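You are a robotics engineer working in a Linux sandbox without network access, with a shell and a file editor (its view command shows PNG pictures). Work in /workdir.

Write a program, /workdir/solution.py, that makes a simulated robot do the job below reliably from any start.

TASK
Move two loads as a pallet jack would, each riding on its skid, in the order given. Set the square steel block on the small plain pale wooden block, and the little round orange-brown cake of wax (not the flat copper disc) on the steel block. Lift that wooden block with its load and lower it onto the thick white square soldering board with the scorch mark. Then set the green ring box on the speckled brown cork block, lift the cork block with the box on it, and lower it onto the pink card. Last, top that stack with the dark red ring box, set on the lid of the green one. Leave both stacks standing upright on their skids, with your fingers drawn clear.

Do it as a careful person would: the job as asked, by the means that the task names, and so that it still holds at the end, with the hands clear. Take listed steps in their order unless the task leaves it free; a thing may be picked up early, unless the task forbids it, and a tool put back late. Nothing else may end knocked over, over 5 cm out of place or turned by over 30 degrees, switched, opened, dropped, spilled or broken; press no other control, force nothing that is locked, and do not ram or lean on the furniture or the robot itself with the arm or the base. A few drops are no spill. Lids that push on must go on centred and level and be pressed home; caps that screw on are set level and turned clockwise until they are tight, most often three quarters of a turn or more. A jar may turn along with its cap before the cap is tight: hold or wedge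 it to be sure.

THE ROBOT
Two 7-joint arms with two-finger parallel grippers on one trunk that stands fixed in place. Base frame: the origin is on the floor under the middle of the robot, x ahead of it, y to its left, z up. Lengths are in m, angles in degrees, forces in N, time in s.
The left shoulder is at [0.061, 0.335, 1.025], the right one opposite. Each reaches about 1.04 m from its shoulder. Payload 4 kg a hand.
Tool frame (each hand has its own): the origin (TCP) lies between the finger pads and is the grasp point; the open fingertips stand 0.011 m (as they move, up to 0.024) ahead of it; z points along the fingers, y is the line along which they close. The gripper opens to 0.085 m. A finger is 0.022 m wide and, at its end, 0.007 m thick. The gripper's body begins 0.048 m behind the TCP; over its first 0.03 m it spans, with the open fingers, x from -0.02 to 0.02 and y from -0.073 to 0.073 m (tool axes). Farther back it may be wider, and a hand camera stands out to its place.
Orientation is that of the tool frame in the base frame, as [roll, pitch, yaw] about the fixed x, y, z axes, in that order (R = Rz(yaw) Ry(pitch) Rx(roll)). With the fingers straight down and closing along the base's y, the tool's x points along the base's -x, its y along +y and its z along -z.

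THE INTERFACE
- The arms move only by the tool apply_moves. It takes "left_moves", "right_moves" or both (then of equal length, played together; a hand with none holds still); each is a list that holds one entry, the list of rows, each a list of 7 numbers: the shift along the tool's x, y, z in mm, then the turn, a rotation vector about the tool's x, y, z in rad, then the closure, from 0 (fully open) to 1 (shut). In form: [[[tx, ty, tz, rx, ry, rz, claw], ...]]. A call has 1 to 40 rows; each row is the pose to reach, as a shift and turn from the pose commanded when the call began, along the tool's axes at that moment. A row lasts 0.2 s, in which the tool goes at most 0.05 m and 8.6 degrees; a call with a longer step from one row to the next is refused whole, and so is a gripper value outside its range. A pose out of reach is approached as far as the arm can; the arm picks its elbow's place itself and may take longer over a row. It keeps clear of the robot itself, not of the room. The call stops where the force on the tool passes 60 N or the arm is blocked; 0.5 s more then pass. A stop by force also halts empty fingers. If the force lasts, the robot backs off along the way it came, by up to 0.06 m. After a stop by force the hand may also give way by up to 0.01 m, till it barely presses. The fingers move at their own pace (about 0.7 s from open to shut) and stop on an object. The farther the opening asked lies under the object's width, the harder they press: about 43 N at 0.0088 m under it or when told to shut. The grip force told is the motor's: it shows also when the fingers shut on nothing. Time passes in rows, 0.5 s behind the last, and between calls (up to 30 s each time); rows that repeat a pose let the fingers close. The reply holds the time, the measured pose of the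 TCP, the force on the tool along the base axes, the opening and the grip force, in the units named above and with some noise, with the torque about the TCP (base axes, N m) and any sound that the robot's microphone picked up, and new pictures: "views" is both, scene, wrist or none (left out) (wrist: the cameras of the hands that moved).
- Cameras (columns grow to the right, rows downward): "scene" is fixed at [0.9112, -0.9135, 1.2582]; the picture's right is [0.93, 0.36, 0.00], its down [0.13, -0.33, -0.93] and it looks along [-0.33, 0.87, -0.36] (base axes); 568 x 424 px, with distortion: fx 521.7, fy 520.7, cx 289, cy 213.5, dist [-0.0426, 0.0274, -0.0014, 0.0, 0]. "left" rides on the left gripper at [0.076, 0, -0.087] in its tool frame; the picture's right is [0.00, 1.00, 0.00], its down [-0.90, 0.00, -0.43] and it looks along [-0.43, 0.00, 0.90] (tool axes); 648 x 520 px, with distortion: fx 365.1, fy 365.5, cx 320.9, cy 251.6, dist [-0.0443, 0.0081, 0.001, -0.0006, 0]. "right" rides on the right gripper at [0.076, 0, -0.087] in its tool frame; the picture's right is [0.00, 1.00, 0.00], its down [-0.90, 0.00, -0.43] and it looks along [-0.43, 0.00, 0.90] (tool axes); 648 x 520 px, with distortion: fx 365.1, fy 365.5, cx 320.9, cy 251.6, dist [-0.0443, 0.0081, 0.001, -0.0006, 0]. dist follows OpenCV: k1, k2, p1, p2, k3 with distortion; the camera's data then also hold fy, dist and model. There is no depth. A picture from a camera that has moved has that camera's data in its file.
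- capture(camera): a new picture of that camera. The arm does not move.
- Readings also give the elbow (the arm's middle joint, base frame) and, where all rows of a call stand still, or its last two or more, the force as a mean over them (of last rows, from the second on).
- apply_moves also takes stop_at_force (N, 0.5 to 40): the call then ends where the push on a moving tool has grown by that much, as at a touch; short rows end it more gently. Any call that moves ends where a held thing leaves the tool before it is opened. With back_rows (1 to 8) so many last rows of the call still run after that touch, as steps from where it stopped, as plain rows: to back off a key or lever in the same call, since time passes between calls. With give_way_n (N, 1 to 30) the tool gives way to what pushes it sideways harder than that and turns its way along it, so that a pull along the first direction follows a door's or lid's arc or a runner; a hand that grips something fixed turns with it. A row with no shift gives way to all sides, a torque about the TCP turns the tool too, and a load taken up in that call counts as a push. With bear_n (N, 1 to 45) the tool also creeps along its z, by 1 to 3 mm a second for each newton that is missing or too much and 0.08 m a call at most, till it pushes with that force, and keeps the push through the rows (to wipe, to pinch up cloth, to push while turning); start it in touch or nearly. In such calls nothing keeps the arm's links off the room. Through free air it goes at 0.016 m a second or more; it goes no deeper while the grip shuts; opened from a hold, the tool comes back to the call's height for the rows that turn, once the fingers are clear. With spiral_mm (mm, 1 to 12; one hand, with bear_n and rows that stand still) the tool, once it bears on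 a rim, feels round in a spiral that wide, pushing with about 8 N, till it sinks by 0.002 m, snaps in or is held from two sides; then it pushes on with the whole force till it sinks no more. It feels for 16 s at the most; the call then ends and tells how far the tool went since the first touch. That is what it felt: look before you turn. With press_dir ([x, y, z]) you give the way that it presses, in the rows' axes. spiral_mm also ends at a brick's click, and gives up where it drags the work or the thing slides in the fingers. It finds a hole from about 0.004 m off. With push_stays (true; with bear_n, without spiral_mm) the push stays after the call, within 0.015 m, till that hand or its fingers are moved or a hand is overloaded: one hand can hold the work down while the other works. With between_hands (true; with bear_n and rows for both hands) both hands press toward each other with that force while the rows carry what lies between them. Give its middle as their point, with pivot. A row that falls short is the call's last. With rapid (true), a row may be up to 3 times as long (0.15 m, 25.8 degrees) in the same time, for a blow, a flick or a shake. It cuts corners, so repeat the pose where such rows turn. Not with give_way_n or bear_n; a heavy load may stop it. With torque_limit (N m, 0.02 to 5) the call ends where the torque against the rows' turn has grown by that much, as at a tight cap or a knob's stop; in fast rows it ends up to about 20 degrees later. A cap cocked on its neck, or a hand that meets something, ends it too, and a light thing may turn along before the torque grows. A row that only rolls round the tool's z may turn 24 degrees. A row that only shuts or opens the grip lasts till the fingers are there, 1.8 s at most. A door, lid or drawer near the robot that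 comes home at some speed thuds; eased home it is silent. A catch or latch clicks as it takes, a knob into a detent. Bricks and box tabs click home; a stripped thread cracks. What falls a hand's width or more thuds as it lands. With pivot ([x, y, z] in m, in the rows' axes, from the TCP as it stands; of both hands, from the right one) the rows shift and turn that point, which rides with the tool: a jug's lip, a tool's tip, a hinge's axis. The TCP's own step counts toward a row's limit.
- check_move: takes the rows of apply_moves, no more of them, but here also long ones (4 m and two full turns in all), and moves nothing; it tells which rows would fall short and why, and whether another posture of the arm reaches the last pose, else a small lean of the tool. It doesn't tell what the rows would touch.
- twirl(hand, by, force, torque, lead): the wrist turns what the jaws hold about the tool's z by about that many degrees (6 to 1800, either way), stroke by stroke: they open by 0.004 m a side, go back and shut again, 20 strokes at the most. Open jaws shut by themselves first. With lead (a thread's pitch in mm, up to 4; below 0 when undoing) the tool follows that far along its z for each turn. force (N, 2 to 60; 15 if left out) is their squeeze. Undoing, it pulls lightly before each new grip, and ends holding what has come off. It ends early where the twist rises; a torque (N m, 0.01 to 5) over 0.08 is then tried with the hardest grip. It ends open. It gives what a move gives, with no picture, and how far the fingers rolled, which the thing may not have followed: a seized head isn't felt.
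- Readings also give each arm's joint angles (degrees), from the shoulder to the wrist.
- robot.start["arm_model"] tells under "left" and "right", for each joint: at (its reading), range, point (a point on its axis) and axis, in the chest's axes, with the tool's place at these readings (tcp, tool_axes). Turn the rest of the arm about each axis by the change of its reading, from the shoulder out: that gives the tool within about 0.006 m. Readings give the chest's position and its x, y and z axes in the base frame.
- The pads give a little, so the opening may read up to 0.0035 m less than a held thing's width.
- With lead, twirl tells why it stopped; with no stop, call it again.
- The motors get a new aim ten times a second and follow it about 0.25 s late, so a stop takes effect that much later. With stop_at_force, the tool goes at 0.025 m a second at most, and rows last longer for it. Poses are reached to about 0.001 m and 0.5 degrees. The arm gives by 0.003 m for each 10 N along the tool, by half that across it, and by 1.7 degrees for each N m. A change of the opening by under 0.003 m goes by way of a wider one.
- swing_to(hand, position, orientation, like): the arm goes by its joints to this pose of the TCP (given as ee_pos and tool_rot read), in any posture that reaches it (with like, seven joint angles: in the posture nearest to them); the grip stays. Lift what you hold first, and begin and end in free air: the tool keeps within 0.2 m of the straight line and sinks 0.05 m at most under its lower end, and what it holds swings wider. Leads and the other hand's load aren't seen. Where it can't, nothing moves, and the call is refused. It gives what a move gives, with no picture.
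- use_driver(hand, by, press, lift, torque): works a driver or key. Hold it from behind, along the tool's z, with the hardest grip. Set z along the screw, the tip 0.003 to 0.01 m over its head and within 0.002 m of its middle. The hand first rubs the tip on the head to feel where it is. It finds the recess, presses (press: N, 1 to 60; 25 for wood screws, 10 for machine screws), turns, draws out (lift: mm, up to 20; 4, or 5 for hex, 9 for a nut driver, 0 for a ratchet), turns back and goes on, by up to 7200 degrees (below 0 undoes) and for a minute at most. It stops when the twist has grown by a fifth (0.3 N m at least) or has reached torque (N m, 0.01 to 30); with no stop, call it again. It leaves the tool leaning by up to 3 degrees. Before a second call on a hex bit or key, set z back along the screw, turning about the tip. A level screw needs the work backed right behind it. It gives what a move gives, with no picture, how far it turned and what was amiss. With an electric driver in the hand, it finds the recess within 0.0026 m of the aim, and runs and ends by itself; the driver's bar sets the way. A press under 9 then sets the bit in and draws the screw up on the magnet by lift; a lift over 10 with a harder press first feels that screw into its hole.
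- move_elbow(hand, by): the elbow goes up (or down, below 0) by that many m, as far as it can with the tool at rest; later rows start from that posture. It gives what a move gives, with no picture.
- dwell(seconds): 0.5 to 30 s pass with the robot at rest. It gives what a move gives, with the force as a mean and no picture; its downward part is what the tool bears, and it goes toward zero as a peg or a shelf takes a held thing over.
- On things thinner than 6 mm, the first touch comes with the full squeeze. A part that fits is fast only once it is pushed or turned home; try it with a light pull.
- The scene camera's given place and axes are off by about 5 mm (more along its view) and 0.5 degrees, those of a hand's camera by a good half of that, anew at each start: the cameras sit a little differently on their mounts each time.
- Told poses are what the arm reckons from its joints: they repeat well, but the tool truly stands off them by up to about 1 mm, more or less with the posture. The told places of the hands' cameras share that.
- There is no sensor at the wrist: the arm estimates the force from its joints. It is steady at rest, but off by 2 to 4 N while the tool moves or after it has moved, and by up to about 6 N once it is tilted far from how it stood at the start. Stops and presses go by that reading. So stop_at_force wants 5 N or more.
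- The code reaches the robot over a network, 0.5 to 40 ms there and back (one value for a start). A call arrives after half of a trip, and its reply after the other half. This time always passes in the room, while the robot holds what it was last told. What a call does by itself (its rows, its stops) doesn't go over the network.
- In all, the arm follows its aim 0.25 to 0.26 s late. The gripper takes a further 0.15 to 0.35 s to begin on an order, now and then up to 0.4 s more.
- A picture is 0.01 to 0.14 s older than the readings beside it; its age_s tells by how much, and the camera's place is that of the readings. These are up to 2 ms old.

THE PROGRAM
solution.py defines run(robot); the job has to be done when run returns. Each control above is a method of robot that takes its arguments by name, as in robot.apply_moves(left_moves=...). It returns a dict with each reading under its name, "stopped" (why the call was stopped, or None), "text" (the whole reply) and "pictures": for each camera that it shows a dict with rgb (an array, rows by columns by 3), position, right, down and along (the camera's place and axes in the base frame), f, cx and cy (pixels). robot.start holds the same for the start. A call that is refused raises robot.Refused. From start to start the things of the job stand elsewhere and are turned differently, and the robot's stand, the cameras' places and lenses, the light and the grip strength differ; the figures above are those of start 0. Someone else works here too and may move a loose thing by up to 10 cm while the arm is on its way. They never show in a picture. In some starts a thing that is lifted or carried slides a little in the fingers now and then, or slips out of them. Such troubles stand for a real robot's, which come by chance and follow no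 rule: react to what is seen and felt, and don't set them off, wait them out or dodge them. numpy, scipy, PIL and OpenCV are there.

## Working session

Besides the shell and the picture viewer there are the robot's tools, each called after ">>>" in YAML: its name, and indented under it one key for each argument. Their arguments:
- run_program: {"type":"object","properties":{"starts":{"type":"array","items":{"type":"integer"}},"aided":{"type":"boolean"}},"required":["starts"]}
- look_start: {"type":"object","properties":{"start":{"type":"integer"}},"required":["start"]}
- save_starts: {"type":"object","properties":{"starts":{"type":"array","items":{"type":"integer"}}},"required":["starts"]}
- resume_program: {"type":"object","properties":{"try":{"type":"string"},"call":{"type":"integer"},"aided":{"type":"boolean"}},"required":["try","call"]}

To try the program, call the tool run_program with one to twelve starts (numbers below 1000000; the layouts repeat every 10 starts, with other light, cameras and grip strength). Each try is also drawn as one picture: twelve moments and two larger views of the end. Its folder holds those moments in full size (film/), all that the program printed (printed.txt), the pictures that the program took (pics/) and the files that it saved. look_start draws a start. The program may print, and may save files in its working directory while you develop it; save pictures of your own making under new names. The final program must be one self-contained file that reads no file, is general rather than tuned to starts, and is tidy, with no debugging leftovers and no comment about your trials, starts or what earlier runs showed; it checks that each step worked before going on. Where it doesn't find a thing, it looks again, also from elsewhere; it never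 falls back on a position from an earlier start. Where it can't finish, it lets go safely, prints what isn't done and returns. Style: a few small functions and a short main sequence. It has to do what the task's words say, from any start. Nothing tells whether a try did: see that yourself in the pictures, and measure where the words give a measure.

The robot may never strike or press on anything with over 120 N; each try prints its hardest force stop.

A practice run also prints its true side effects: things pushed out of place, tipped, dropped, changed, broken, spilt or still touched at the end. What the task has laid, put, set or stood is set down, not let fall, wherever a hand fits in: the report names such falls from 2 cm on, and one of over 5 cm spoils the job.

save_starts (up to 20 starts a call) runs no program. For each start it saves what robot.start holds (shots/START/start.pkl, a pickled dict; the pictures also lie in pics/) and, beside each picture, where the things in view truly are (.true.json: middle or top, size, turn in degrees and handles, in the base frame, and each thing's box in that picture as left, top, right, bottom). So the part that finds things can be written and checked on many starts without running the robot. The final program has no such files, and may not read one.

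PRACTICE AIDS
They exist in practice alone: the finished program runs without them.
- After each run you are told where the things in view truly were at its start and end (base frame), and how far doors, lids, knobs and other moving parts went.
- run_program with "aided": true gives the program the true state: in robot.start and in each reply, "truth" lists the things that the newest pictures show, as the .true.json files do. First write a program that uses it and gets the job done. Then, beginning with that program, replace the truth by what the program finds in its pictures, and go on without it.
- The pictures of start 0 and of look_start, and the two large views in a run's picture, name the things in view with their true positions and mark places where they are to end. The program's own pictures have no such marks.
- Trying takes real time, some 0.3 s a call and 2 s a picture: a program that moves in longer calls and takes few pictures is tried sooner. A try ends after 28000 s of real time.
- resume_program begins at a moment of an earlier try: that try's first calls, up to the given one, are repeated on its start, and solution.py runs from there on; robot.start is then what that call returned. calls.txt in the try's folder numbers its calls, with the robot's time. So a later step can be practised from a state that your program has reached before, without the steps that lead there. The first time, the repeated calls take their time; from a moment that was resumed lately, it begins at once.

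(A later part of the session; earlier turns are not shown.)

```bash
cd /workdir/dev && wc -l main.py && sed -n 1,420p main.py
```

```text
786 main.py
"""Load two skids and move them like a pallet jack, guided by the hand cameras.

Lengths are in m and angles in degrees. A thing's place is the middle of its top face, its yaw and
its lean about the base's y and x; a hand's pose is the tool point, its heading and its forward tilt.
"""
import itertools

import cv2
import numpy as np
from scipy import ndimage, optimize
from scipy.spatial.transform import Rotation

STEPS = [("steel", "wood"), ("wax", "steel"), ("wood", "board"),
         ("green", "cork"), ("cork", "card"), ("red", "green")]
LOAD = {base: name for name, base in STEPS}
# Length, width, height; whatever rides comes before what carries it.
SIZE = {"wax": (0.02, 0.02, 0.014), "red": (0.05, 0.05, 0.036), "green": (0.05, 0.05, 0.036),
        "steel": (0.064, 0.064, 0.019), "cork": (0.11, 0.062, 0.03), "wood": (0.1, 0.07, 0.016),
        "card": (0.127, 0.076, 0.002), "board": (0.17, 0.15, 0.011), "slate": (0.33, 0.205, 0.004)}
THINGS, BOXES = list(SIZE), ("green", "red")
# After a fall a thing may lie on its side, with its top toward its x axis, or stand on its head.
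SIZE |= {"lying " + name: SIZE[name][::-1] for name in ("wax", *BOXES)}
SIZE |= {"upturned " + name: SIZE[name] for name in BOXES}
BEVEL = {"cork": 0.004, "green": 0.003, "red": 0.003, "wood": 0.002}
# Ranges of hue, saturation, value and grain.
LOOKS = {"wax": ((32, 58), (0.4, 0.8), (0.25, 1), (0, 1)),
         "red": ((-35, 10), (0.36, 0.72), (0.08, 0.68), (0, 1)),
         "green": ((105, 200), (0.15, 0.7), (0.05, 0.75), (0, 1)),
         "steel": ((-90, 270), (0, 0.25), (0, 1), (0, 1)),
         "cork": ((20, 45), (0.25, 0.7), (0.3, 1), (0.014, 1)),
         "wood": ((28, 65), (0.18, 0.65), (0.25, 1), (0, 1)),
         "card": ((-65, 3), (0.1, 0.48), (0.45, 1), (0, 1)),
         "board": ((-90, 270), (0, 0.33), (0.5, 1), (0, 1)),
         "slate": ((-90, 270), (0, 0.3), (0.08, 0.6), (0, 1)),
         "bench": ((28, 65), (0.25, 0.9), (0.3, 1), (0, 1)),
         "glare": ((-90, 270), (0, 0.25), (0.9, 1), (0, 1))}
# Contrast of the fainter things' edges, and grades of a match.
CONTRAST = {"wax": 0.55, "cork": 0.65}
FAINT, GOOD, SURE = 0.1, 0.3, 0.4
# How far the fingertips reach below the thing's middle, and how far the jaws squeeze.
GRIP = {"steel": (0.0065, 0.012), "wood": (0.005, 0.012), "cork": (0, 0.012),
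        "wax": (0.004, 0.0025), "green": (0.01, 0.006), "red": (0.01, 0.006)}

BENCH = 0.853
CELL = 0.0025
GRID = np.dstack(np.meshgrid(np.arange(0.42, 1.02, CELL), np.arange(-0.68, 0.68, CELL), [BENCH]))
OPEN = 0.0853
UP = np.array([0, 0, 1, 0, 0])
ATTEMPTS = 16


class Trouble(Exception):
    """A step did not go as planned."""


# Geometry

def wrap(angle, period=360):
    return (angle + period / 2) % period - period / 2


def kind(name):
    return name.split()[-1]


def symmetry(name):
    return 15 if name == "wax" else 90 if SIZE[name][0] == SIZE[name][1] else 180


def outline(name, n=16):
    """Points round the top face, n to a side, and their outward normals."""
    if name == "wax":
        a = np.arange(4 * n) * np.pi / (2 * n)
        normal = np.c_[np.cos(a), np.sin(a), 0 * a]
        return normal * SIZE[name] / 2, normal
    normal = np.repeat([[1, 0, 0], [0, 1, 0], [-1, 0, 0], [0, -1, 0]], n, axis=0)
    along = np.tile(np.linspace(-0.9, 0.9, n), 4)[:, None] * np.cross([0, 0, 1], normal)
    return (normal + along) * SIZE[name] / 2, normal


def rims(name):
    """The edges round a thing's two ends: points, tangents, and normals of the side and of the end."""
    shape, order = ("wax", [2, 1, 0]) if name == "lying wax" else (name, [0, 1, 2])
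    rim, out = (np.tile(v, (2, 1))[:, order] for v in outline(shape))
    end = np.repeat([[0, 0, 1], [0, 0, -1]], len(rim) // 2, axis=0)[:, order]
    points = rim + end * (SIZE[shape][2] / 2 - BEVEL.get(kind(name), 0)) - [0, 0, SIZE[name][2] / 2]
    return points, np.cross(end, out), out, end


def attitude(place):
    return Rotation.from_euler("zyx", np.asarray(place)[..., 3:], degrees=True)


def placed(points, place):
    """Points of a thing in the base frame, for one place or a list of them."""
    return points @ attitude(place).inv().as_matrix() + np.asarray(place)[..., None, :3]


def local(points, place):
    return attitude(place).inv().apply(points[..., :3] - place[:3])


def solid(name, place):
    rim = outline(name)[0]
    return placed(np.vstack([rim, rim - [0, 0, SIZE[name][2]]]), place)


def within(points, name, place, slack=0):
    """Whether all these points lie over or under the thing."""
    return (np.abs(local(points, place)[..., :2]) < np.array(SIZE[name][:2]) / 2 + slack).all()


def near(place, other):
    return other is not None and np.linalg.norm(place[:3] - other[:3]) < 0.006


def cells(points):
    """Column and row of the bench map under each point."""
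    index = np.round((points - GRID[0, 0])[:, :2] / CELL).astype(np.int32)
    return np.clip(index, 0, np.array(GRID.shape[1::-1], np.int32) - 1)


def widen(heights, reach):
    return cv2.dilate(heights, cv2.getStructuringElement(cv2.MORPH_ELLIPSE, (2 * round(reach / CELL) + 1,) * 2))


def headroom(points, heights):
    """How far the lowest of these points stays above a height map."""
    column, row = cells(points).T
    return (points[:, 2] - heights[row, column]).min()


def turn(pose):
    return Rotation.from_euler("xyz", [180, -pose[4], pose[3]], degrees=True)


def tip(width):
    """How far the fingertips stand ahead of the tool point."""
    return np.sqrt(0.0575 ** 2 - (width / 2 - 0.0057) ** 2) - 0.033


def hand_parts(width):
    """Corners of the pads, links, knuckles and palm in the tool frame."""
    y, z = width / 2, tip(width)
    prisms = [(0.011, [(y, z), (y + 0.01, z), (y + 0.014, z - 0.04), (y, z - 0.04)]),
              (0.014, [(y, z - 0.04), (y + 0.03, z - 0.042), (0.073, -0.09), (0.02, -0.09)]),
              (0.019, [(y - 0.002, z - 0.041), (y + 0.014, z - 0.041), (0.04, -0.09), (0.006, -0.07)]),
              (0.015, [(0, -0.056), (0.03, -0.056), (0.04, -0.1), (0, -0.1)])]
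    return [np.array([(x, side * a, b) for x in (-half, half) for a, b in quad])
            for half, quad in prisms for side in (1, -1)]


def hand_points(width):
    """Points on the fingers, the gripper's body, its camera and the wrist, in the tool frame."""
    y, z = width / 2, tip(width)
    boxes = [((-0.011, 0.011), (y, y + 0.012), (z - 0.036, z)),
             ((-0.014, 0.014), (y, y + 0.03), (z - 0.05, z - 0.035)),
             ((-0.02, 0.02), (0, 0.073), (-0.085, -0.05)),
             ((-0.06, 0.1), (0, 0.016), (-0.12, -0.075)),
             ((-0.05, -0.04), (0, 0.035), (-0.33, -0.12))]
    grids = [np.meshgrid(*[np.linspace(a, b, 2 + int((b - a) / 0.012)) for a, b in box]) for box in boxes]
    points = np.vstack([np.stack(grid, -1).reshape(-1, 3) for grid in grids])
    return np.vstack([points, points * [1, -1, 1]])


def climb(score, start, span, rounds=4, n=5):
    """Maximise a score on ever finer grids round a start."""
    best, span = np.array(start, float), np.array(span, float)
    grid = np.stack(np.meshgrid(*[np.linspace(-1, 1, n) if s else [0] for s in span]), -1)
    for _ in range(rounds):
        tries = best + grid.reshape(-1, len(span)) * span
        best, span = tries[score(tries).argmax()], span / 2
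    return best


# Seeing

class View:
    """A hand camera's picture as fields of shade, edge direction and colour."""

    def __init__(self, picture, pose, width, mount):
        K = np.array([[picture["f"], 0, picture["cx"]], [0, picture["fy"], picture["cy"]], [0, 0, 1]])
        rgb = cv2.undistort(picture["rgb"], K, np.array(picture["dist"], float))
        scale = np.clip((picture["position"][2] - BENCH - 0.02) / 0.3, 0.4, 1)
        rgb = cv2.resize(rgb, None, fx=scale, fy=scale, interpolation=cv2.INTER_AREA).astype(np.float32)
        shrink = [[scale, 0, (scale - 1) / 2], [0, scale, (scale - 1) / 2], [0, 0, 1]]
        self.matrix = shrink @ K @ [picture["right"], picture["down"], picture["along"]]
        self.pose, self.width = pose, width
        self.eye = picture["position"] + turn(pose).apply(mount)
        self.shade = np.log(rgb.mean(2) + 10)
        log = cv2.GaussianBlur(np.log(rgb + 40), None, 1.2)
        gx, gy = cv2.Sobel(log, -1, 1, 0, scale=1 / 8), cv2.Sobel(log, -1, 0, 1, scale=1 / 8)
        xx, yy, xy = (gx * gx).sum(2), (gy * gy).sum(2), (gx * gy).sum(2)
        peak = cv2.dilate(xx + yy, np.ones((5, 5))) + 4 * np.median(xx + yy) + 0.008 ** 2
        self.edges = np.dstack([yy - xx, -2 * xy]) / peak[..., None]
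        hue, sat, val = cv2.split(cv2.cvtColor(cv2.GaussianBlur(rgb, None, 1.5) / 255, cv2.COLOR_RGB2HSV))
        grain = cv2.blur(np.abs(log[..., 1] - cv2.GaussianBlur(log[..., 1], None, 4)), (9, 9))
        self.colours = np.dstack([(hue + 90) % 360 - 90, sat * val / np.maximum(val, 0.25), val, grain])

    def project(self, points):
        q = (points - self.eye) @ self.matrix.T
        return (q[..., :2] / np.maximum(q[..., 2:], 0.005)).astype(np.float32)

    def sample(self, image, points):
        return cv2.remap(image, self.project(points), None, cv2.INTER_LINEAR)

    def clear(self, solids=()):
        """Mask of the pixels that neither the hand nor these solids hide."""
        mask = np.ones(self.edges.shape[:2], np.float32)
        hand = [turn(self.pose).apply(part) + self.pose[:3] for part in hand_parts(self.width)]
        for corners in [*hand, *solids]:
            cv2.fillConvexPoly(mask, cv2.convexHull(self.project(corners).astype(np.int32)), 0)
        return cv2.erode(mask, np.ones((7, 7)), borderValue=0)

    def like(self, name):
        return cv2.inRange(self.colours, *np.array(LOOKS[kind(name)], float).T).astype(np.float32) / 255

    def along(self, points, tangents, edges=None):
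        """How well the picture's edges run along these tangents, from -1 to 1."""
        step = self.project(points + 0.002 * tangents) - self.project(points)
        angle = 2 * np.arctan2(step[..., 1], step[..., 0])
        edge = self.sample(self.edges if edges is None else edges, points)
        return edge[..., 0] * np.cos(angle) + edge[..., 1] * np.sin(angle)


def mount_error(views):
    """How far the camera sits off its told place, from where it sees its own finger pads."""
    ends = np.array([((-7, 0, -1.3), (7, 0, -1.3)), ((-10.6, 0, -6), (-10.6, 0, -30)),
                     ((11, 1.4, -6), (11, 1.4, -34)), ((11, 6.6, -6), (11, 6.6, -34)),
                     ((11, 1, -4.2), (11, 6, -4.2)), ((11, 2, -38.6), (11, 6, -38.6))]) / 1000
    ends += [0, views[0].width / 2, tip(views[0].width)]
    a, b = np.vstack([ends, ends * [1, -1, 1]]).transpose(1, 0, 2)
    points, tangents = np.linspace(a, b, 8).reshape(-1, 3), np.tile(b - a, (8, 1))

    def score(errors):
        return sum(view.along((points - errors[:, None]) @ turn(view.pose).as_matrix().T + view.pose[:3],
                              turn(view.pose).apply(tangents)).mean(1) for view in views)

    return climb(score, climb(score, np.zeros(3), [0.009] * 3, 1, 23), [0.001] * 3)


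class Fit:
    """Matches one thing's edges and colour to some views."""

    def __init__(self, name, views, covers=()):
        self.name, self.covers, self.round = name, covers, name == "wax"
        self.layers = [(view, view.clear(covers), view.like(name)) for view in views]

    def sides(self, places):
        """For each place and side, the summed edge match and how much of the side is in view."""
        points, *directions = (placed(v, places) for v in rims(self.name))
        tangent, out, end = (v - places[:, None, :3] for v in directions)
        total, seen = np.zeros((2, *points.shape[:2]))
        for view, clear, _ in self.layers:
            if view.sample(clear, points[:1]).any():
                side, cap = ((normal * (view.eye - points)).sum(-1) > 0.01 for normal in (out, end))
                weight = np.where(side, 0.5, cap) * view.sample(clear, points)
                total += weight * view.along(points, tangent)
                seen += weight
        return [a.reshape(len(places), 2, 4, -1).sum(1).mean(2) for a in (total, seen)]

    def score(self, places, start, freedom=0.018):
        total, seen = self.sides(places)
        stray = (places - start) / [freedom, freedom, 0.1, 27, 130, 130]
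        return total.sum(1) / (seen.sum(1) + 0.5) - (stray ** 2).sum(1)

    def quality(self, place, sides=3):
        """Grade of the match: enough sides must be in view, each with its edge, and the top have its colour."""
        total, seen = (a[0] for a in self.sides(place[None]))
        match = (total / (seen + 0.05))[seen > 0.12]
        if len(match) < sides:
            return 0
        face = placed(np.vstack([outline(self.name)[0] * s for s in (0.3, 0.55, 0.75, 0.85)]), place[None])
        right = sum(view.sample(clear * like, face).sum() for view, clear, like in self.layers)
        shown = sum(view.sample(clear, face).sum() for view, clear, _ in self.layers)
        colour = min(1, (right + 2) / (shown + 2) / 0.7)
        return colour * (match.mean() + match.min()) / 2 / CONTRAST.get(kind(self.name), 1)

    def slide(self, start, reach=0.005):
        """The best place near this one at the same height."""
        twist = 0 if self.round else min(8, 70 * reach / SIZE[self.name][0])
        place = climb(lambda p: self.score(p, start), start, [reach, reach, 0, twist, 0, 0], 1, 9)
        return climb(lambda p: self.score(p, start), place, [0.002, 0.002, 0, twist / 2, 0, 0])

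    def tumble(self, start):
        """The best place near this one at any height and lean."""
        span = np.array([0.012, 0.012, 0.015, 10, 30, 30])
        for _ in range(2):
            start = optimize.differential_evolution(
                lambda p: -self.score(p.T, start, 0.06), np.c_[start - span, start + span], x0=start, maxiter=40,
                popsize=20, tol=0, polish=False, vectorized=True, updating="deferred", seed=0).x
        return start

    def template(self, yaw):
        """Kernels for the two edge channels and for the wrong-colour channel of the top face."""
        rim, normal = (placed(v, [0, 0, 0, yaw, 0, 0])[:, :2] for v in outline(self.name, 24))
        half = int(np.abs(rim).max() / CELL) + 2
        kernels = np.zeros((3, 2 * half + 1, 2 * half + 1), np.float32)
        column, row = np.round(rim / CELL + half).astype(int).T
        angle = 2 * np.arctan2(normal[:, 1], normal[:, 0])
        np.add.at(kernels, (slice(2), row, column), -np.array([np.cos(angle), np.sin(angle)]) / len(rim))
        cv2.fillConvexPoly(kernels[2], np.round(0.85 * rim / CELL + half).astype(np.int32), 1)
        kernels[2] *= -0.6 / kernels[2].sum()
        return kernels

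    def search(self, rise):
        """The likeliest places on the whole bench, with the underside this far above it."""
        grid = GRID + [0, 0, rise + SIZE[self.name][2]]
        maps = np.zeros((*grid.shape[:2], 4), np.float32)
        for view, clear, like in self.layers:
            blur = 255 * CELL / (view.eye[2] - grid[0, 0, 2])
            soft = cv2.GaussianBlur(view.edges, None, blur) * (1 + blur / 2)
            edges = [view.along(grid, np.array(tangent), soft) for tangent in ([1, 0, 0], [1, 1, 0])]
            layers = [*edges, 1 - view.sample(like, grid), np.ones(grid.shape[:2])]
            maps += np.dstack(layers) * view.sample(clear, grid)[..., None]
        maps /= maps[..., 3:] + 0.3
        yaws = np.arange(0, 1 if self.round else symmetry(self.name), 5)
        scores = [sum(cv2.filter2D(maps[..., k], -1, kernel, borderType=cv2.BORDER_CONSTANT)
                      for k, kernel in enumerate(self.template(yaw))) for yaw in yaws]
        best, yaw = np.max(scores, 0), yaws[np.argmax(scores, 0)]
        peaks = sorted(zip(*np.nonzero(best >= cv2.dilate(best, np.ones((9, 9))))), key=lambda p: -best[p])
        return [self.slide(np.r_[grid[p], yaw[p], 0, 0]) for p in peaks[:3]]

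    def find(self, last=None, seat=None):
        """The best match's worth and place: where the thing last was, else anywhere, also under its load's seat."""
        def worth(place):
            bears = seat is not None and abs(local(seat, place)[2]) < 0.006 and within(seat, self.name, place)
            return self.quality(place) + 0.35 * bears + 0.1 * near(place, last)

        tries = [] if last is None else [self.slide(last)]
        if not tries or self.quality(tries[0]) < GOOD:
            tries += self.search(0)
            if seat is not None and (rise := seat[2] - SIZE[self.name][2] - BENCH) > 0.007:
                tries += [self.slide(seat), *self.search(rise)]
            if max(map(worth, tries)) < SURE:
                tries += [place for rise in np.arange(0.007, 0.075, 0.007) for place in self.search(rise)]
            tries.append(self.tumble(max(tries, key=worth)))
        return max(map(worth, tries)), max(tries, key=worth)

    def seam(self, place):
        """Above zero if a box's seam shows on the side of its middle where the lid should be."""
        order = [2, 1, 0] if self.name.startswith("lying") else [0, 1, 2]
        rim, normal = outline(kind(self.name))
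        bands = np.linspace(rim - [0, 0, 0.01], rim + [0, 0, 0.01], 21)[..., order]
        total, seen = 0, 0.01
        for view, clear, _ in self.layers:
            at = Fit(self.name, [view], self.covers).slide(place, 0.002)
            points, ray = placed(bands - [0, 0, SIZE[self.name][2] / 2], at), local(view.eye, at)
            facing = np.clip(normal[:, order] @ ray / np.linalg.norm(ray) - 0.2, 0, 1)
            weight = facing * view.sample(clear, points).min(0)
            shade = (view.sample(view.shade, points) * weight).reshape(len(bands), 4, -1).sum(2)
            crease = np.abs(shade[4:-4] - (shade[8:] + shade[:-8]) / 2)
            total, seen = total + (crease[-4:].max(0) - crease[:4].max(0)).sum(), seen + weight.sum()
        return total / seen


def how_it_fell(name, worth, place, views, covers):
    """Name, worth and place of a thing that has shifted, and so may no longer be upright."""
    lying = Fit("lying " + name, views, covers)
    if name in BOXES:
        other, at = lying.find()
    else:
        tries = [lying.slide(np.r_[place[:2], place[2] + 0.003, yaw, 0, 0]) for yaw in range(0, 180, 15)]
        at = lying.tumble(max(tries, key=lying.quality))
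        other = lying.quality(at)
    if other > worth:
        return lying.name, other, at + [0, 0, 0, 180 * (name in BOXES and lying.seam(at) < 0), 0, 0]
    if name in BOXES and Fit(name, views, covers).seam(place) < -0.018:
        return "upturned " + name, worth, place
    return name, worth, place


def clutter(views, solids):
    """Guessed heights of whatever else is on the bench: the wider a patch, the taller."""
    bare = shown = 0
    for view in views:
        clear = view.clear(solids) * (1 - view.like("glare"))
        bare, shown = bare + view.sample(clear * view.like("bench"), GRID), shown + view.sample(clear, GRID)
    front = min((corners[:, 0].mean() for corners in solids), default=0)  # nearer than this may be floor
    odd = (bare + 0.2 < 0.55 * shown) & (GRID[..., 0] > front)
    patches = ndimage.label(ndimage.binary_opening(odd, iterations=2))[0]
    across = np.sqrt(np.bincount(patches.ravel())) * CELL
    return widen(BENCH + (patches > 0) * np.clip(1.3 * across, 0.027, 0.055)[patches], 0.005)


class Bench:
    """Where the things are, as last seen or carried."""

    def __init__(self):
        self.places, self.clutter = {}, None

    def solids(self, above=0):
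        return [solid(name, place) for name, place in self.places.items() if place[2] > above]

    def seat(self, name):
        """The place of the thing's underside, if it is known."""
        if name not in self.places:
            return None
        return np.r_[placed([0, 0, -SIZE[name][2]], self.places[name])[0], self.places[name][3:]]

    def above(self, name, base):
        place, under = self.places[name], self.places[base]
        return local(place, under)[2] > 0.001 and within(place, base, under)

    def stack(self, name):
        """The thing and all that rides on it, from the bottom up."""
        return [name] + sorted((other for other in self.places if self.above(other, name)),
                               key=lambda other: self.places[other][2])

    def settled(self, name):
        """The place that the thing would have, flat on whatever is under its middle."""
        place = self.places[name]
        floors = [self.places[other] for other in self.places if self.above(name, other)]
        floor = min([np.r_[0, 0, BENCH, 0, 0, 0], *floors], key=lambda floor: local(place, floor)[2])
        return np.r_[place[:2], place[2] - local(place, floor)[2] + SIZE[name][2], place[3], floor[4:]]

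    def rests_on(self, name, base):
        if name not in self.places or base not in self.places:
            return False
        under, slack = self.places[base], min(0.006, SIZE[name][1] / 8)
```

```bash
cd /workdir/dev && sed -n 420,900p main.py
```

```text
        under, slack = self.places[base], min(0.006, SIZE[name][1] / 8)
        return (abs(local(self.seat(name), under)[2]) < 0.006
                and within(solid(name, self.places[name]), base, under, slack))

    def heights(self, without):
        heights = GRID[..., 2]
        for name in self.places.keys() - without:
            corners = solid(name, self.places[name])
            top = cv2.fillConvexPoly(0 * heights, cv2.convexHull(cells(corners)), corners[:, 2].max())
            heights = np.maximum(heights, top)
        return heights

    def free_spot(self, heights):
        """A place on the bare bench with room round it, near the robot."""
        front = min(place[0] for place in self.places.values())
        bare = (np.maximum(heights, self.clutter) <= BENCH) & (GRID[..., 0] > front - 0.02)
        room = ndimage.distance_transform_edt(bare) * CELL
        merit = np.minimum(room, 0.07) - 0.3 * GRID[..., 0] - 0.1 * np.abs(np.abs(GRID[..., 1]) - 0.2)
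        return np.r_[GRID.reshape(-1, 3)[merit.argmax()], 0, 0, 0]

    def locate(self, views):
        """Find all things from the top down, then settle them on their supports from the bottom up."""
        last, self.places = self.places, {}
        for name in THINGS:
            worth, place = Fit(name, views, self.solids()).find(last.get(name), self.seat(LOAD.get(name)))
            if last and "lying " + name in SIZE and not near(place, last.get(name)):
                name, worth, place = how_it_fell(name, worth, place, views, self.solids())
            if worth > GOOD:
                self.places[name] = place
        for name, place in reversed(self.places.items()):
            fit = self.fit(name, views)
            flat = fit.slide(self.settled(name))
            if abs(flat[2] - place[2]) < 0.006 or fit.quality(flat) > 0.75 * fit.quality(place):
                self.places[name] = flat
        self.clutter = clutter(views, self.solids())

    def fit(self, name, views):
        return Fit(name, views, self.solids(self.places[name][2] + 0.003))

    def grade(self, name, view, update=False):
        """How well the thing shows where it is believed to be; a good match may correct the belief."""
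        fit = self.fit(name, [view])
        place = fit.slide(self.places[name])
        quality = fit.quality(place, sides=1)
        if update and quality > GOOD:
            self.places[name] = place
        return quality

    def follow(self, names, before, after):
        """Move these things along with a hand that went from one pose to another."""
        swing = turn(after) * turn(before).inv()
        for name in names:
            place = self.places[name]
            self.places[name] = np.r_[after[:3] + swing.apply(place[:3] - before[:3]),
                                      (swing * attitude(place)).as_euler("zyx", degrees=True)]


# Moving

class Arm:
    def __init__(self, robot, side):
        self.robot, self.side, self.sign = robot, side, 1 if side == "left" else -1
        self.claw, self.mount = 0.0, np.zeros(3)
        roll = robot.start[side + "_joint angles"][6]
        self.read(robot.start, -90 * self.sign * np.sign(roll))

    def read(self, reply, heading):
        """Take in a reply; the heading given tells which way round the wrist is wound."""
        angles = reply[self.side + "_tool_rot"]
        self.reply, self.axes = reply, Rotation.from_euler("xyz", angles, degrees=True)
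        self.pose = np.r_[reply[self.side + "_ee_pos"], heading + wrap(angles[2] - heading), -angles[1]]
        self.width = reply[self.side + "_gripper_width"]
        self.holding = reply[self.side + "_grasp_force"] > 1.2

    def rows(self, poses):
        back = self.axes.inv()
        return {self.side + "_moves": [[[*1000 * back.apply(pose[:3] - self.pose[:3]),
                                         *(back * turn(pose)).as_rotvec(), self.claw] for pose in poses]]}

    def move(self, *poses, step=0.045, **options):
        """Go through these poses, easing in and out, at most a step a row; returns why it stopped, if it did."""
        way = np.vstack([self.pose, *poses])
        legs = np.diff(way, axis=0)
        rows = np.maximum(np.linalg.norm(legs[:, :3], axis=1) / step, np.linalg.norm(legs[:, 3:], axis=1) / 7)
        marks = np.r_[0, np.cumsum(rows)]
        calls = int(marks[-1] / 24) + 1
        n = int(marks[-1] / calls * np.pi / 2) + 2
        ease = 0.5 - 0.5 * np.cos(np.pi * np.r_[1:n + 1, n] / n)
        for call in range(calls):
            path = np.column_stack([np.interp(marks[-1] * (call + ease) / calls, marks, axis) for axis in way.T])
            reply = self.robot.apply_moves(**self.rows(path), **options)
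            self.read(reply, (self.pose[3] + path[-1, 3]) / 2)
            if reply["stopped"]:
                return reply["stopped"]
        return None

    def go(self, *poses, **options):
        """Like move, but anything short of arriving is trouble."""
        stopped = self.move(*poses, **options)
        if stopped or np.linalg.norm(self.pose[:3] - poses[-1][:3]) > 0.012:
            raise Trouble(f"the {self.side} hand did not arrive: {stopped or 'out of reach'}")

    def reaches(self, *poses):
        way = [self.pose, *poses]
        path = np.vstack([np.linspace(a, b, 4)[1:] for a, b in zip(way, way[1:])])
        return "short" not in self.robot.check_move(**self.rows(path))["text"]

    def aim_jaws(self, width):
        """Set the opening that the fingers take up during the next move."""
        self.claw = float(np.clip(1 - width / OPEN, 0, 1))

    def grip(self, width):
        self.aim_jaws(width)
        self.read(self.robot.apply_moves(**{self.side + "_moves": [[[0] * 6 + [self.claw]]]}), self.pose[3])

    def view(self):
        return View(self.robot.capture(camera=self.side)["pictures"][self.side], self.pose, self.width, self.mount)

    def touch_down(self, height):
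        """Sink gently until something is felt at this height, or twice at some other."""
        goal = height - 0.004
        for _ in range(12):
            low = np.r_[self.pose[:2], max(goal, BENCH + 0.01), self.pose[3:]]
            if not self.move(low, step=0.002, stop_at_force=7):
                goal -= 0.015
            elif abs(self.pose[2] - height) < 0.003 or not self.holding:
                return
            else:
                height = self.pose[2]
                self.move(self.pose + 0.005 * UP)

    def withdraw(self):
        """Set down anything still held, rise clear and wait at the side."""
        if self.holding:
            self.touch_down(self.pose[2])
            self.grip(self.width + 0.016)
        for _ in range(2):
            if self.pose[2] < BENCH + 0.15:
                self.move(np.r_[self.pose[:2], BENCH + 0.17, self.pose[3:]], step=0.025)
        self.aim_jaws(OPEN)
        rest = np.array([0.49, 0.42 * self.sign, 1.14, 0, 25])
        if np.linalg.norm(self.pose[:3] - rest[:3]) > 0.05:
            self.move(rest)

    def strain(self, pose):
        """A cost for stretching or winding the arm to this pose."""
        wrist = pose[:3] - turn(pose).apply([0, 0, 0.31]) - [0.061, 0.335 * self.sign, 0.965]
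        reach, twist = np.linalg.norm(wrist), abs(pose[3] - np.degrees(np.arctan2(wrist[1], wrist[0])))
        if reach > 0.725 or twist > 150:
            return np.inf
        return 200 * max(reach - 0.62, 0) ** 2 + 100 * max(0.38 - reach, 0) ** 2 + (twist / 120) ** 2


def hold(width, depth, tilt):
    """The tool point's offset, in tool axes, from a spot that the pads cover and reach this far below."""
    end, lean = tip(width), np.radians(tilt)
    offset = [(0.011 - end) * np.sin(lean), 0, end * np.cos(lean) + 0.011 * abs(np.sin(lean)) - depth]
    return turn([0, 0, 0, 0, tilt]).inv().apply(offset)


def pose_at(spot, offset, heading, tilt):
    return np.r_[spot[:3] + turn([0, 0, 0, heading, tilt]).apply(offset), heading, tilt]


class Transfer:
    """One step of the job: a thing, with what rides on it, goes onto its base.

    A thing that has toppled goes to a free spot instead, and is tipped toward upright there.
    """

    def __init__(self, bench, name, base, failed):
        found = [other for other in bench.places if kind(other) == name]
        if not found or base not in bench.places:
            raise Trouble(f"the {base if found else name} is not to be seen")
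        self.bench, self.name, self.base, self.toppled = bench, found[0], base, found[0] != name
        self.size, (self.depth, self.squeeze) = SIZE[self.name], GRIP[name]
        self.stack = bench.stack(self.name)
        self.heights = bench.heights(self.stack)
        self.start = self.middle()
        self.goal = bench.free_spot(self.heights) if self.toppled else bench.places[base]
        self.tall = bench.places[self.stack[-1]][2] - self.start[2] + self.size[2] / 2
        self.tried = [old.pick for old in failed if np.linalg.norm(old.start[:3] - self.start[:3]) < 0.012]
        self.arm = self.gap = self.pick = self.drop = None

    def middle(self):
        """The place of the thing's middle; if it leans, as low as its support lets it be."""
        place, flat = self.bench.places[self.name], self.bench.settled(self.name)
        x, y, z = placed([0, 0, -self.size[2] / 2], place)[0]
        return np.r_[x, y, max(flat[2] - self.size[2] / 2, z - 0.014), place[3:]]

    def options(self, arm, gap, spot, offset, period, tilt, margins):
        """Costs and poses of the ways to have the fingers round the thing at a spot."""
        points = hand_points(gap)
        for heading in wrap(spot[3] + np.arange(0, 360, period)):
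            pose = pose_at(spot, offset, heading, tilt)
            if (cost := arm.strain(pose)) < np.inf:
                hand = turn(pose).apply(points) + pose[:3]
                sure, guessed = (sum(headroom(hand, heights) < 0.001 for heights in maps) for maps in margins)
                askew = abs(turn(pose).apply([0, 1, 0]) @ attitude(spot).apply([0, 0, 1]))
                yield cost + sure ** 2 / 6 + guessed ** 2 / 12 + 10 * askew, pose

    def ways(self):
        """Each way's cost, its tilt at the pick, the turn that it gives and the period of its headings."""
        ways = [(20 * self.toppled + (tilt / 35) ** 2, tilt, 0, symmetry(self.name)) for tilt in range(0, 56, 5)]
        if self.toppled:
            period = 360 if self.name.startswith("lying") and kind(self.name) in BOXES else symmetry(self.name)
            rolls = (70, 60, 50) if self.name.startswith("lying") else (75, 70)
            ways += [((70 - roll) / 10, 55 - roll, roll, period) for roll in rolls]
        return ways

    def plan(self, arms):
        """Choose hand, opening, tilt and headings: in easy reach, clear of other things, unlike failed tries."""
        margins = [[widen(heights, k * CELL) for k in range(7)] for heights in (self.heights, self.bench.clutter)]
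        plans = []
        for arm, spare, (effort, tilt, roll, period) in itertools.product(arms, (0.024, 0.013), self.ways()):
            gap, offset = min(OPEN, self.size[1] + spare), hold(self.size[1], self.depth, tilt)
            rise = (self.size[2] * np.cos(np.radians(roll)) + self.size[0] * np.sin(np.radians(roll))) / 2
            picks = self.options(arm, gap, self.start, offset, period, tilt, margins)
            drops = self.options(arm, gap, self.goal + [0, 0, rise, 0, 0, 0], offset,
                                 30 if self.toppled else period, tilt + roll, margins)
            for (first, pick), (second, drop) in itertools.product(picks, drops):
                cost = effort + first + second + 1.5 * (spare < 0.02) + ((drop[3] - pick[3]) / 150) ** 2
                cost += sum(np.abs((pick - old)[3:] / [30, 12]).max() < 1 for old in self.tried)
                plans.append((cost, arm, gap, pick, drop))
        for _, arm, gap, pick, drop in sorted(plans, key=lambda plan: plan[0])[:60]:
            if arm.reaches(pick + 0.13 * UP, pick, pick + 0.05 * UP, drop + 0.05 * UP, drop, drop + 0.13 * UP):
                self.arm, self.gap, self.pick, self.drop = arm, gap, pick, drop
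                return
        raise Trouble(f"no hand can take the {self.name} to the {self.base}")

    def shows(self, names, least, update=False):
        """Whether a look finds these things in place; after two vain tries from one place, the survey is trusted."""
        view = self.arm.view()
        grades = [self.bench.grade(name, view, update) for name in names]
        return (min if update else max)(grades) > least or len(self.tried) >= 2

    def confirm(self, names, least, update=False):
        if not self.shows(names, least, update):
            raise Trouble(f"the {self.name} is not as it should be")

    def take(self):
        """Come down round the thing, seeing at each stage that it is still there, and grip it."""
        arm, (heading, tilt) = self.arm, self.pick[3:]
        arm.go(self.pick + 0.13 * UP)
        self.confirm(self.stack[1:] or self.stack, GOOD, update=True)
        middle = self.middle()
        heading += wrap(middle[3] - heading, symmetry(self.name))
        self.pick = pose_at(middle, hold(self.size[1], self.depth, tilt), heading, tilt)
        arm.aim_jaws(self.gap)
        arm.go(self.pick + (self.tall + 0.01) * UP)
        self.confirm(self.stack, FAINT)
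        arm.move(self.pick, step=0.008, stop_at_force=10)
        if (early := arm.pose[2] - self.pick[2]) > 0.002:
            if middle[2] - self.depth + early > self.bench.places[self.name][2] - 0.007:
                raise Trouble(f"the fingers met something beside the {self.name}")
            self.pick, self.drop = (pose + (early + 0.002) * UP for pose in (self.pick, self.drop))
            arm.go(self.pick)
        self.confirm(self.stack, FAINT)
        arm.grip(self.size[1] - self.squeeze)
        self.check_hold()

    def check_hold(self):
        if not self.arm.holding or abs(self.arm.width - self.size[1]) > 0.004:
            raise Trouble(f"the {self.name} is not in the fingers")

    def carry(self, start, end):
        """Carry the load from over one pose to over another, just clear of what lies between."""
        load = solid(self.name, self.bench.places[self.name])
        load = np.vstack([load, (load + self.bench.seat(self.name)[:3]) / 2])
        body = np.vstack([hand_points(self.arm.width), turn(start).inv().apply(load - start[:3])])
        ground = widen(np.maximum(self.heights, self.bench.clutter), 0.015).clip(BENCH + 0.012)
        path = np.linspace(start, end, 30)
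        need = np.array([pose[2] + 0.02 - headroom(turn(pose).apply(body) + pose[:3], ground) for pose in path])
        along = np.linalg.norm((path - start) * [1, 1, 0, 0.001, 0.001], axis=1)
        path[:, 2] = (need - 0.7 * np.abs(along - along[:, None])).max(1)
        for poses, step in ((path[:1], 0.01), (path, 0.025)):
            self.arm.go(*poses, step=step)
            self.check_hold()
        self.bench.follow(self.stack, start, self.arm.pose)

    def deliver(self):
        """Bring the load onto its base and let go; if the base has gone, bring it back."""
        arm, bench = self.arm, self.bench
        self.carry(self.pick, self.drop)
        over = arm.pose
        there = self.toppled or self.shows([self.base], FAINT)
        if not there or arm.move(self.drop + 0.018 * UP, step=0.008, stop_at_force=10):
            self.check_hold()
            self.carry(over, self.pick)
            raise Trouble(f"the way onto the {self.base} is not as it should be")
        arm.touch_down(self.drop[2])
        bench.follow(self.stack, over, self.drop)
        for name in self.stack:
            bench.places[name] = bench.settled(name)
        arm.grip(self.gap)
        arm.go(self.drop + (self.tall + 0.01) * UP, step=0.02)

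    def check(self):
        """See from above that the load stands on its base; shut a lid that has come ajar."""
        arm, bench, name = self.arm, self.bench, self.name
        if self.toppled:
            raise Trouble(f"the {name} has been moved to stand it up")
        arm.aim_jaws(OPEN)
        arm.go(self.drop + 0.13 * UP)
        if name in BOXES and bench.grade(name, arm.view()) < SURE:
            self.shut_lid()
        self.confirm(self.stack[1:] or self.stack, GOOD, update=True)
        if not all(bench.rests_on(*step) for step in STEPS if step[0] in self.stack):
            raise Trouble(f"the {name} does not sit well on the {self.base}")

    def shut_lid(self):
        arm, high = self.arm, self.arm.pose
        lid = pose_at(self.bench.places[self.name], hold(0, 0, high[4]), *high[3:])
        arm.grip(0)
        arm.go(lid + 0.04 * UP)
        arm.move(lid - 0.002 * UP, step=0.003, stop_at_force=7)
        arm.go(high)
        arm.grip(OPEN)


def survey(arms, bench, shift):
    """Picture the whole bench from above with both hands and locate everything."""
    views = []
    for arm in arms:
        own = []
        for x, y in ((0.49, 0.14), (0.66, 0.14), (0.66, 0.42), (0.49, 0.42)):
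            arm.move(np.array([x + shift, (y + shift) * arm.sign, 1.14, 0, 25]))
            own.append(arm.view())
        error = mount_error(own)
        arm.mount = arm.mount + error
        for view in own:
            view.eye += turn(view.pose).apply(error)
        views += own
    bench.locate(views)


def withdraw(arms):
    for arm in arms:
        arm.withdraw()


def undone(bench):
    return [step for step in STEPS if not bench.rests_on(*step)]


def run(robot):
    arms, bench, failed = [Arm(robot, "left"), Arm(robot, "right")], Bench(), []
    for attempt in range(ATTEMPTS):
        withdraw(arms)
        survey(arms, bench, (0, 0.025, -0.025)[attempt % 3])
        if not undone(bench):
            print("Both stacks stand in place.")
            return
        try:
            for name, base in undone(bench):
                step = Transfer(bench, name, base, failed)
                step.plan(arms)
                failed.append(step)
                step.take()
                step.deliver()
                failed.pop()
                step.check()
                withdraw(arms)
        except (Trouble, robot.Refused) as trouble:
            print(f"Looking again: {trouble}.")
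    withdraw(arms)
    print("Not done:", ", ".join(f"{name} onto {base}" for name, base in undone(bench)))
```

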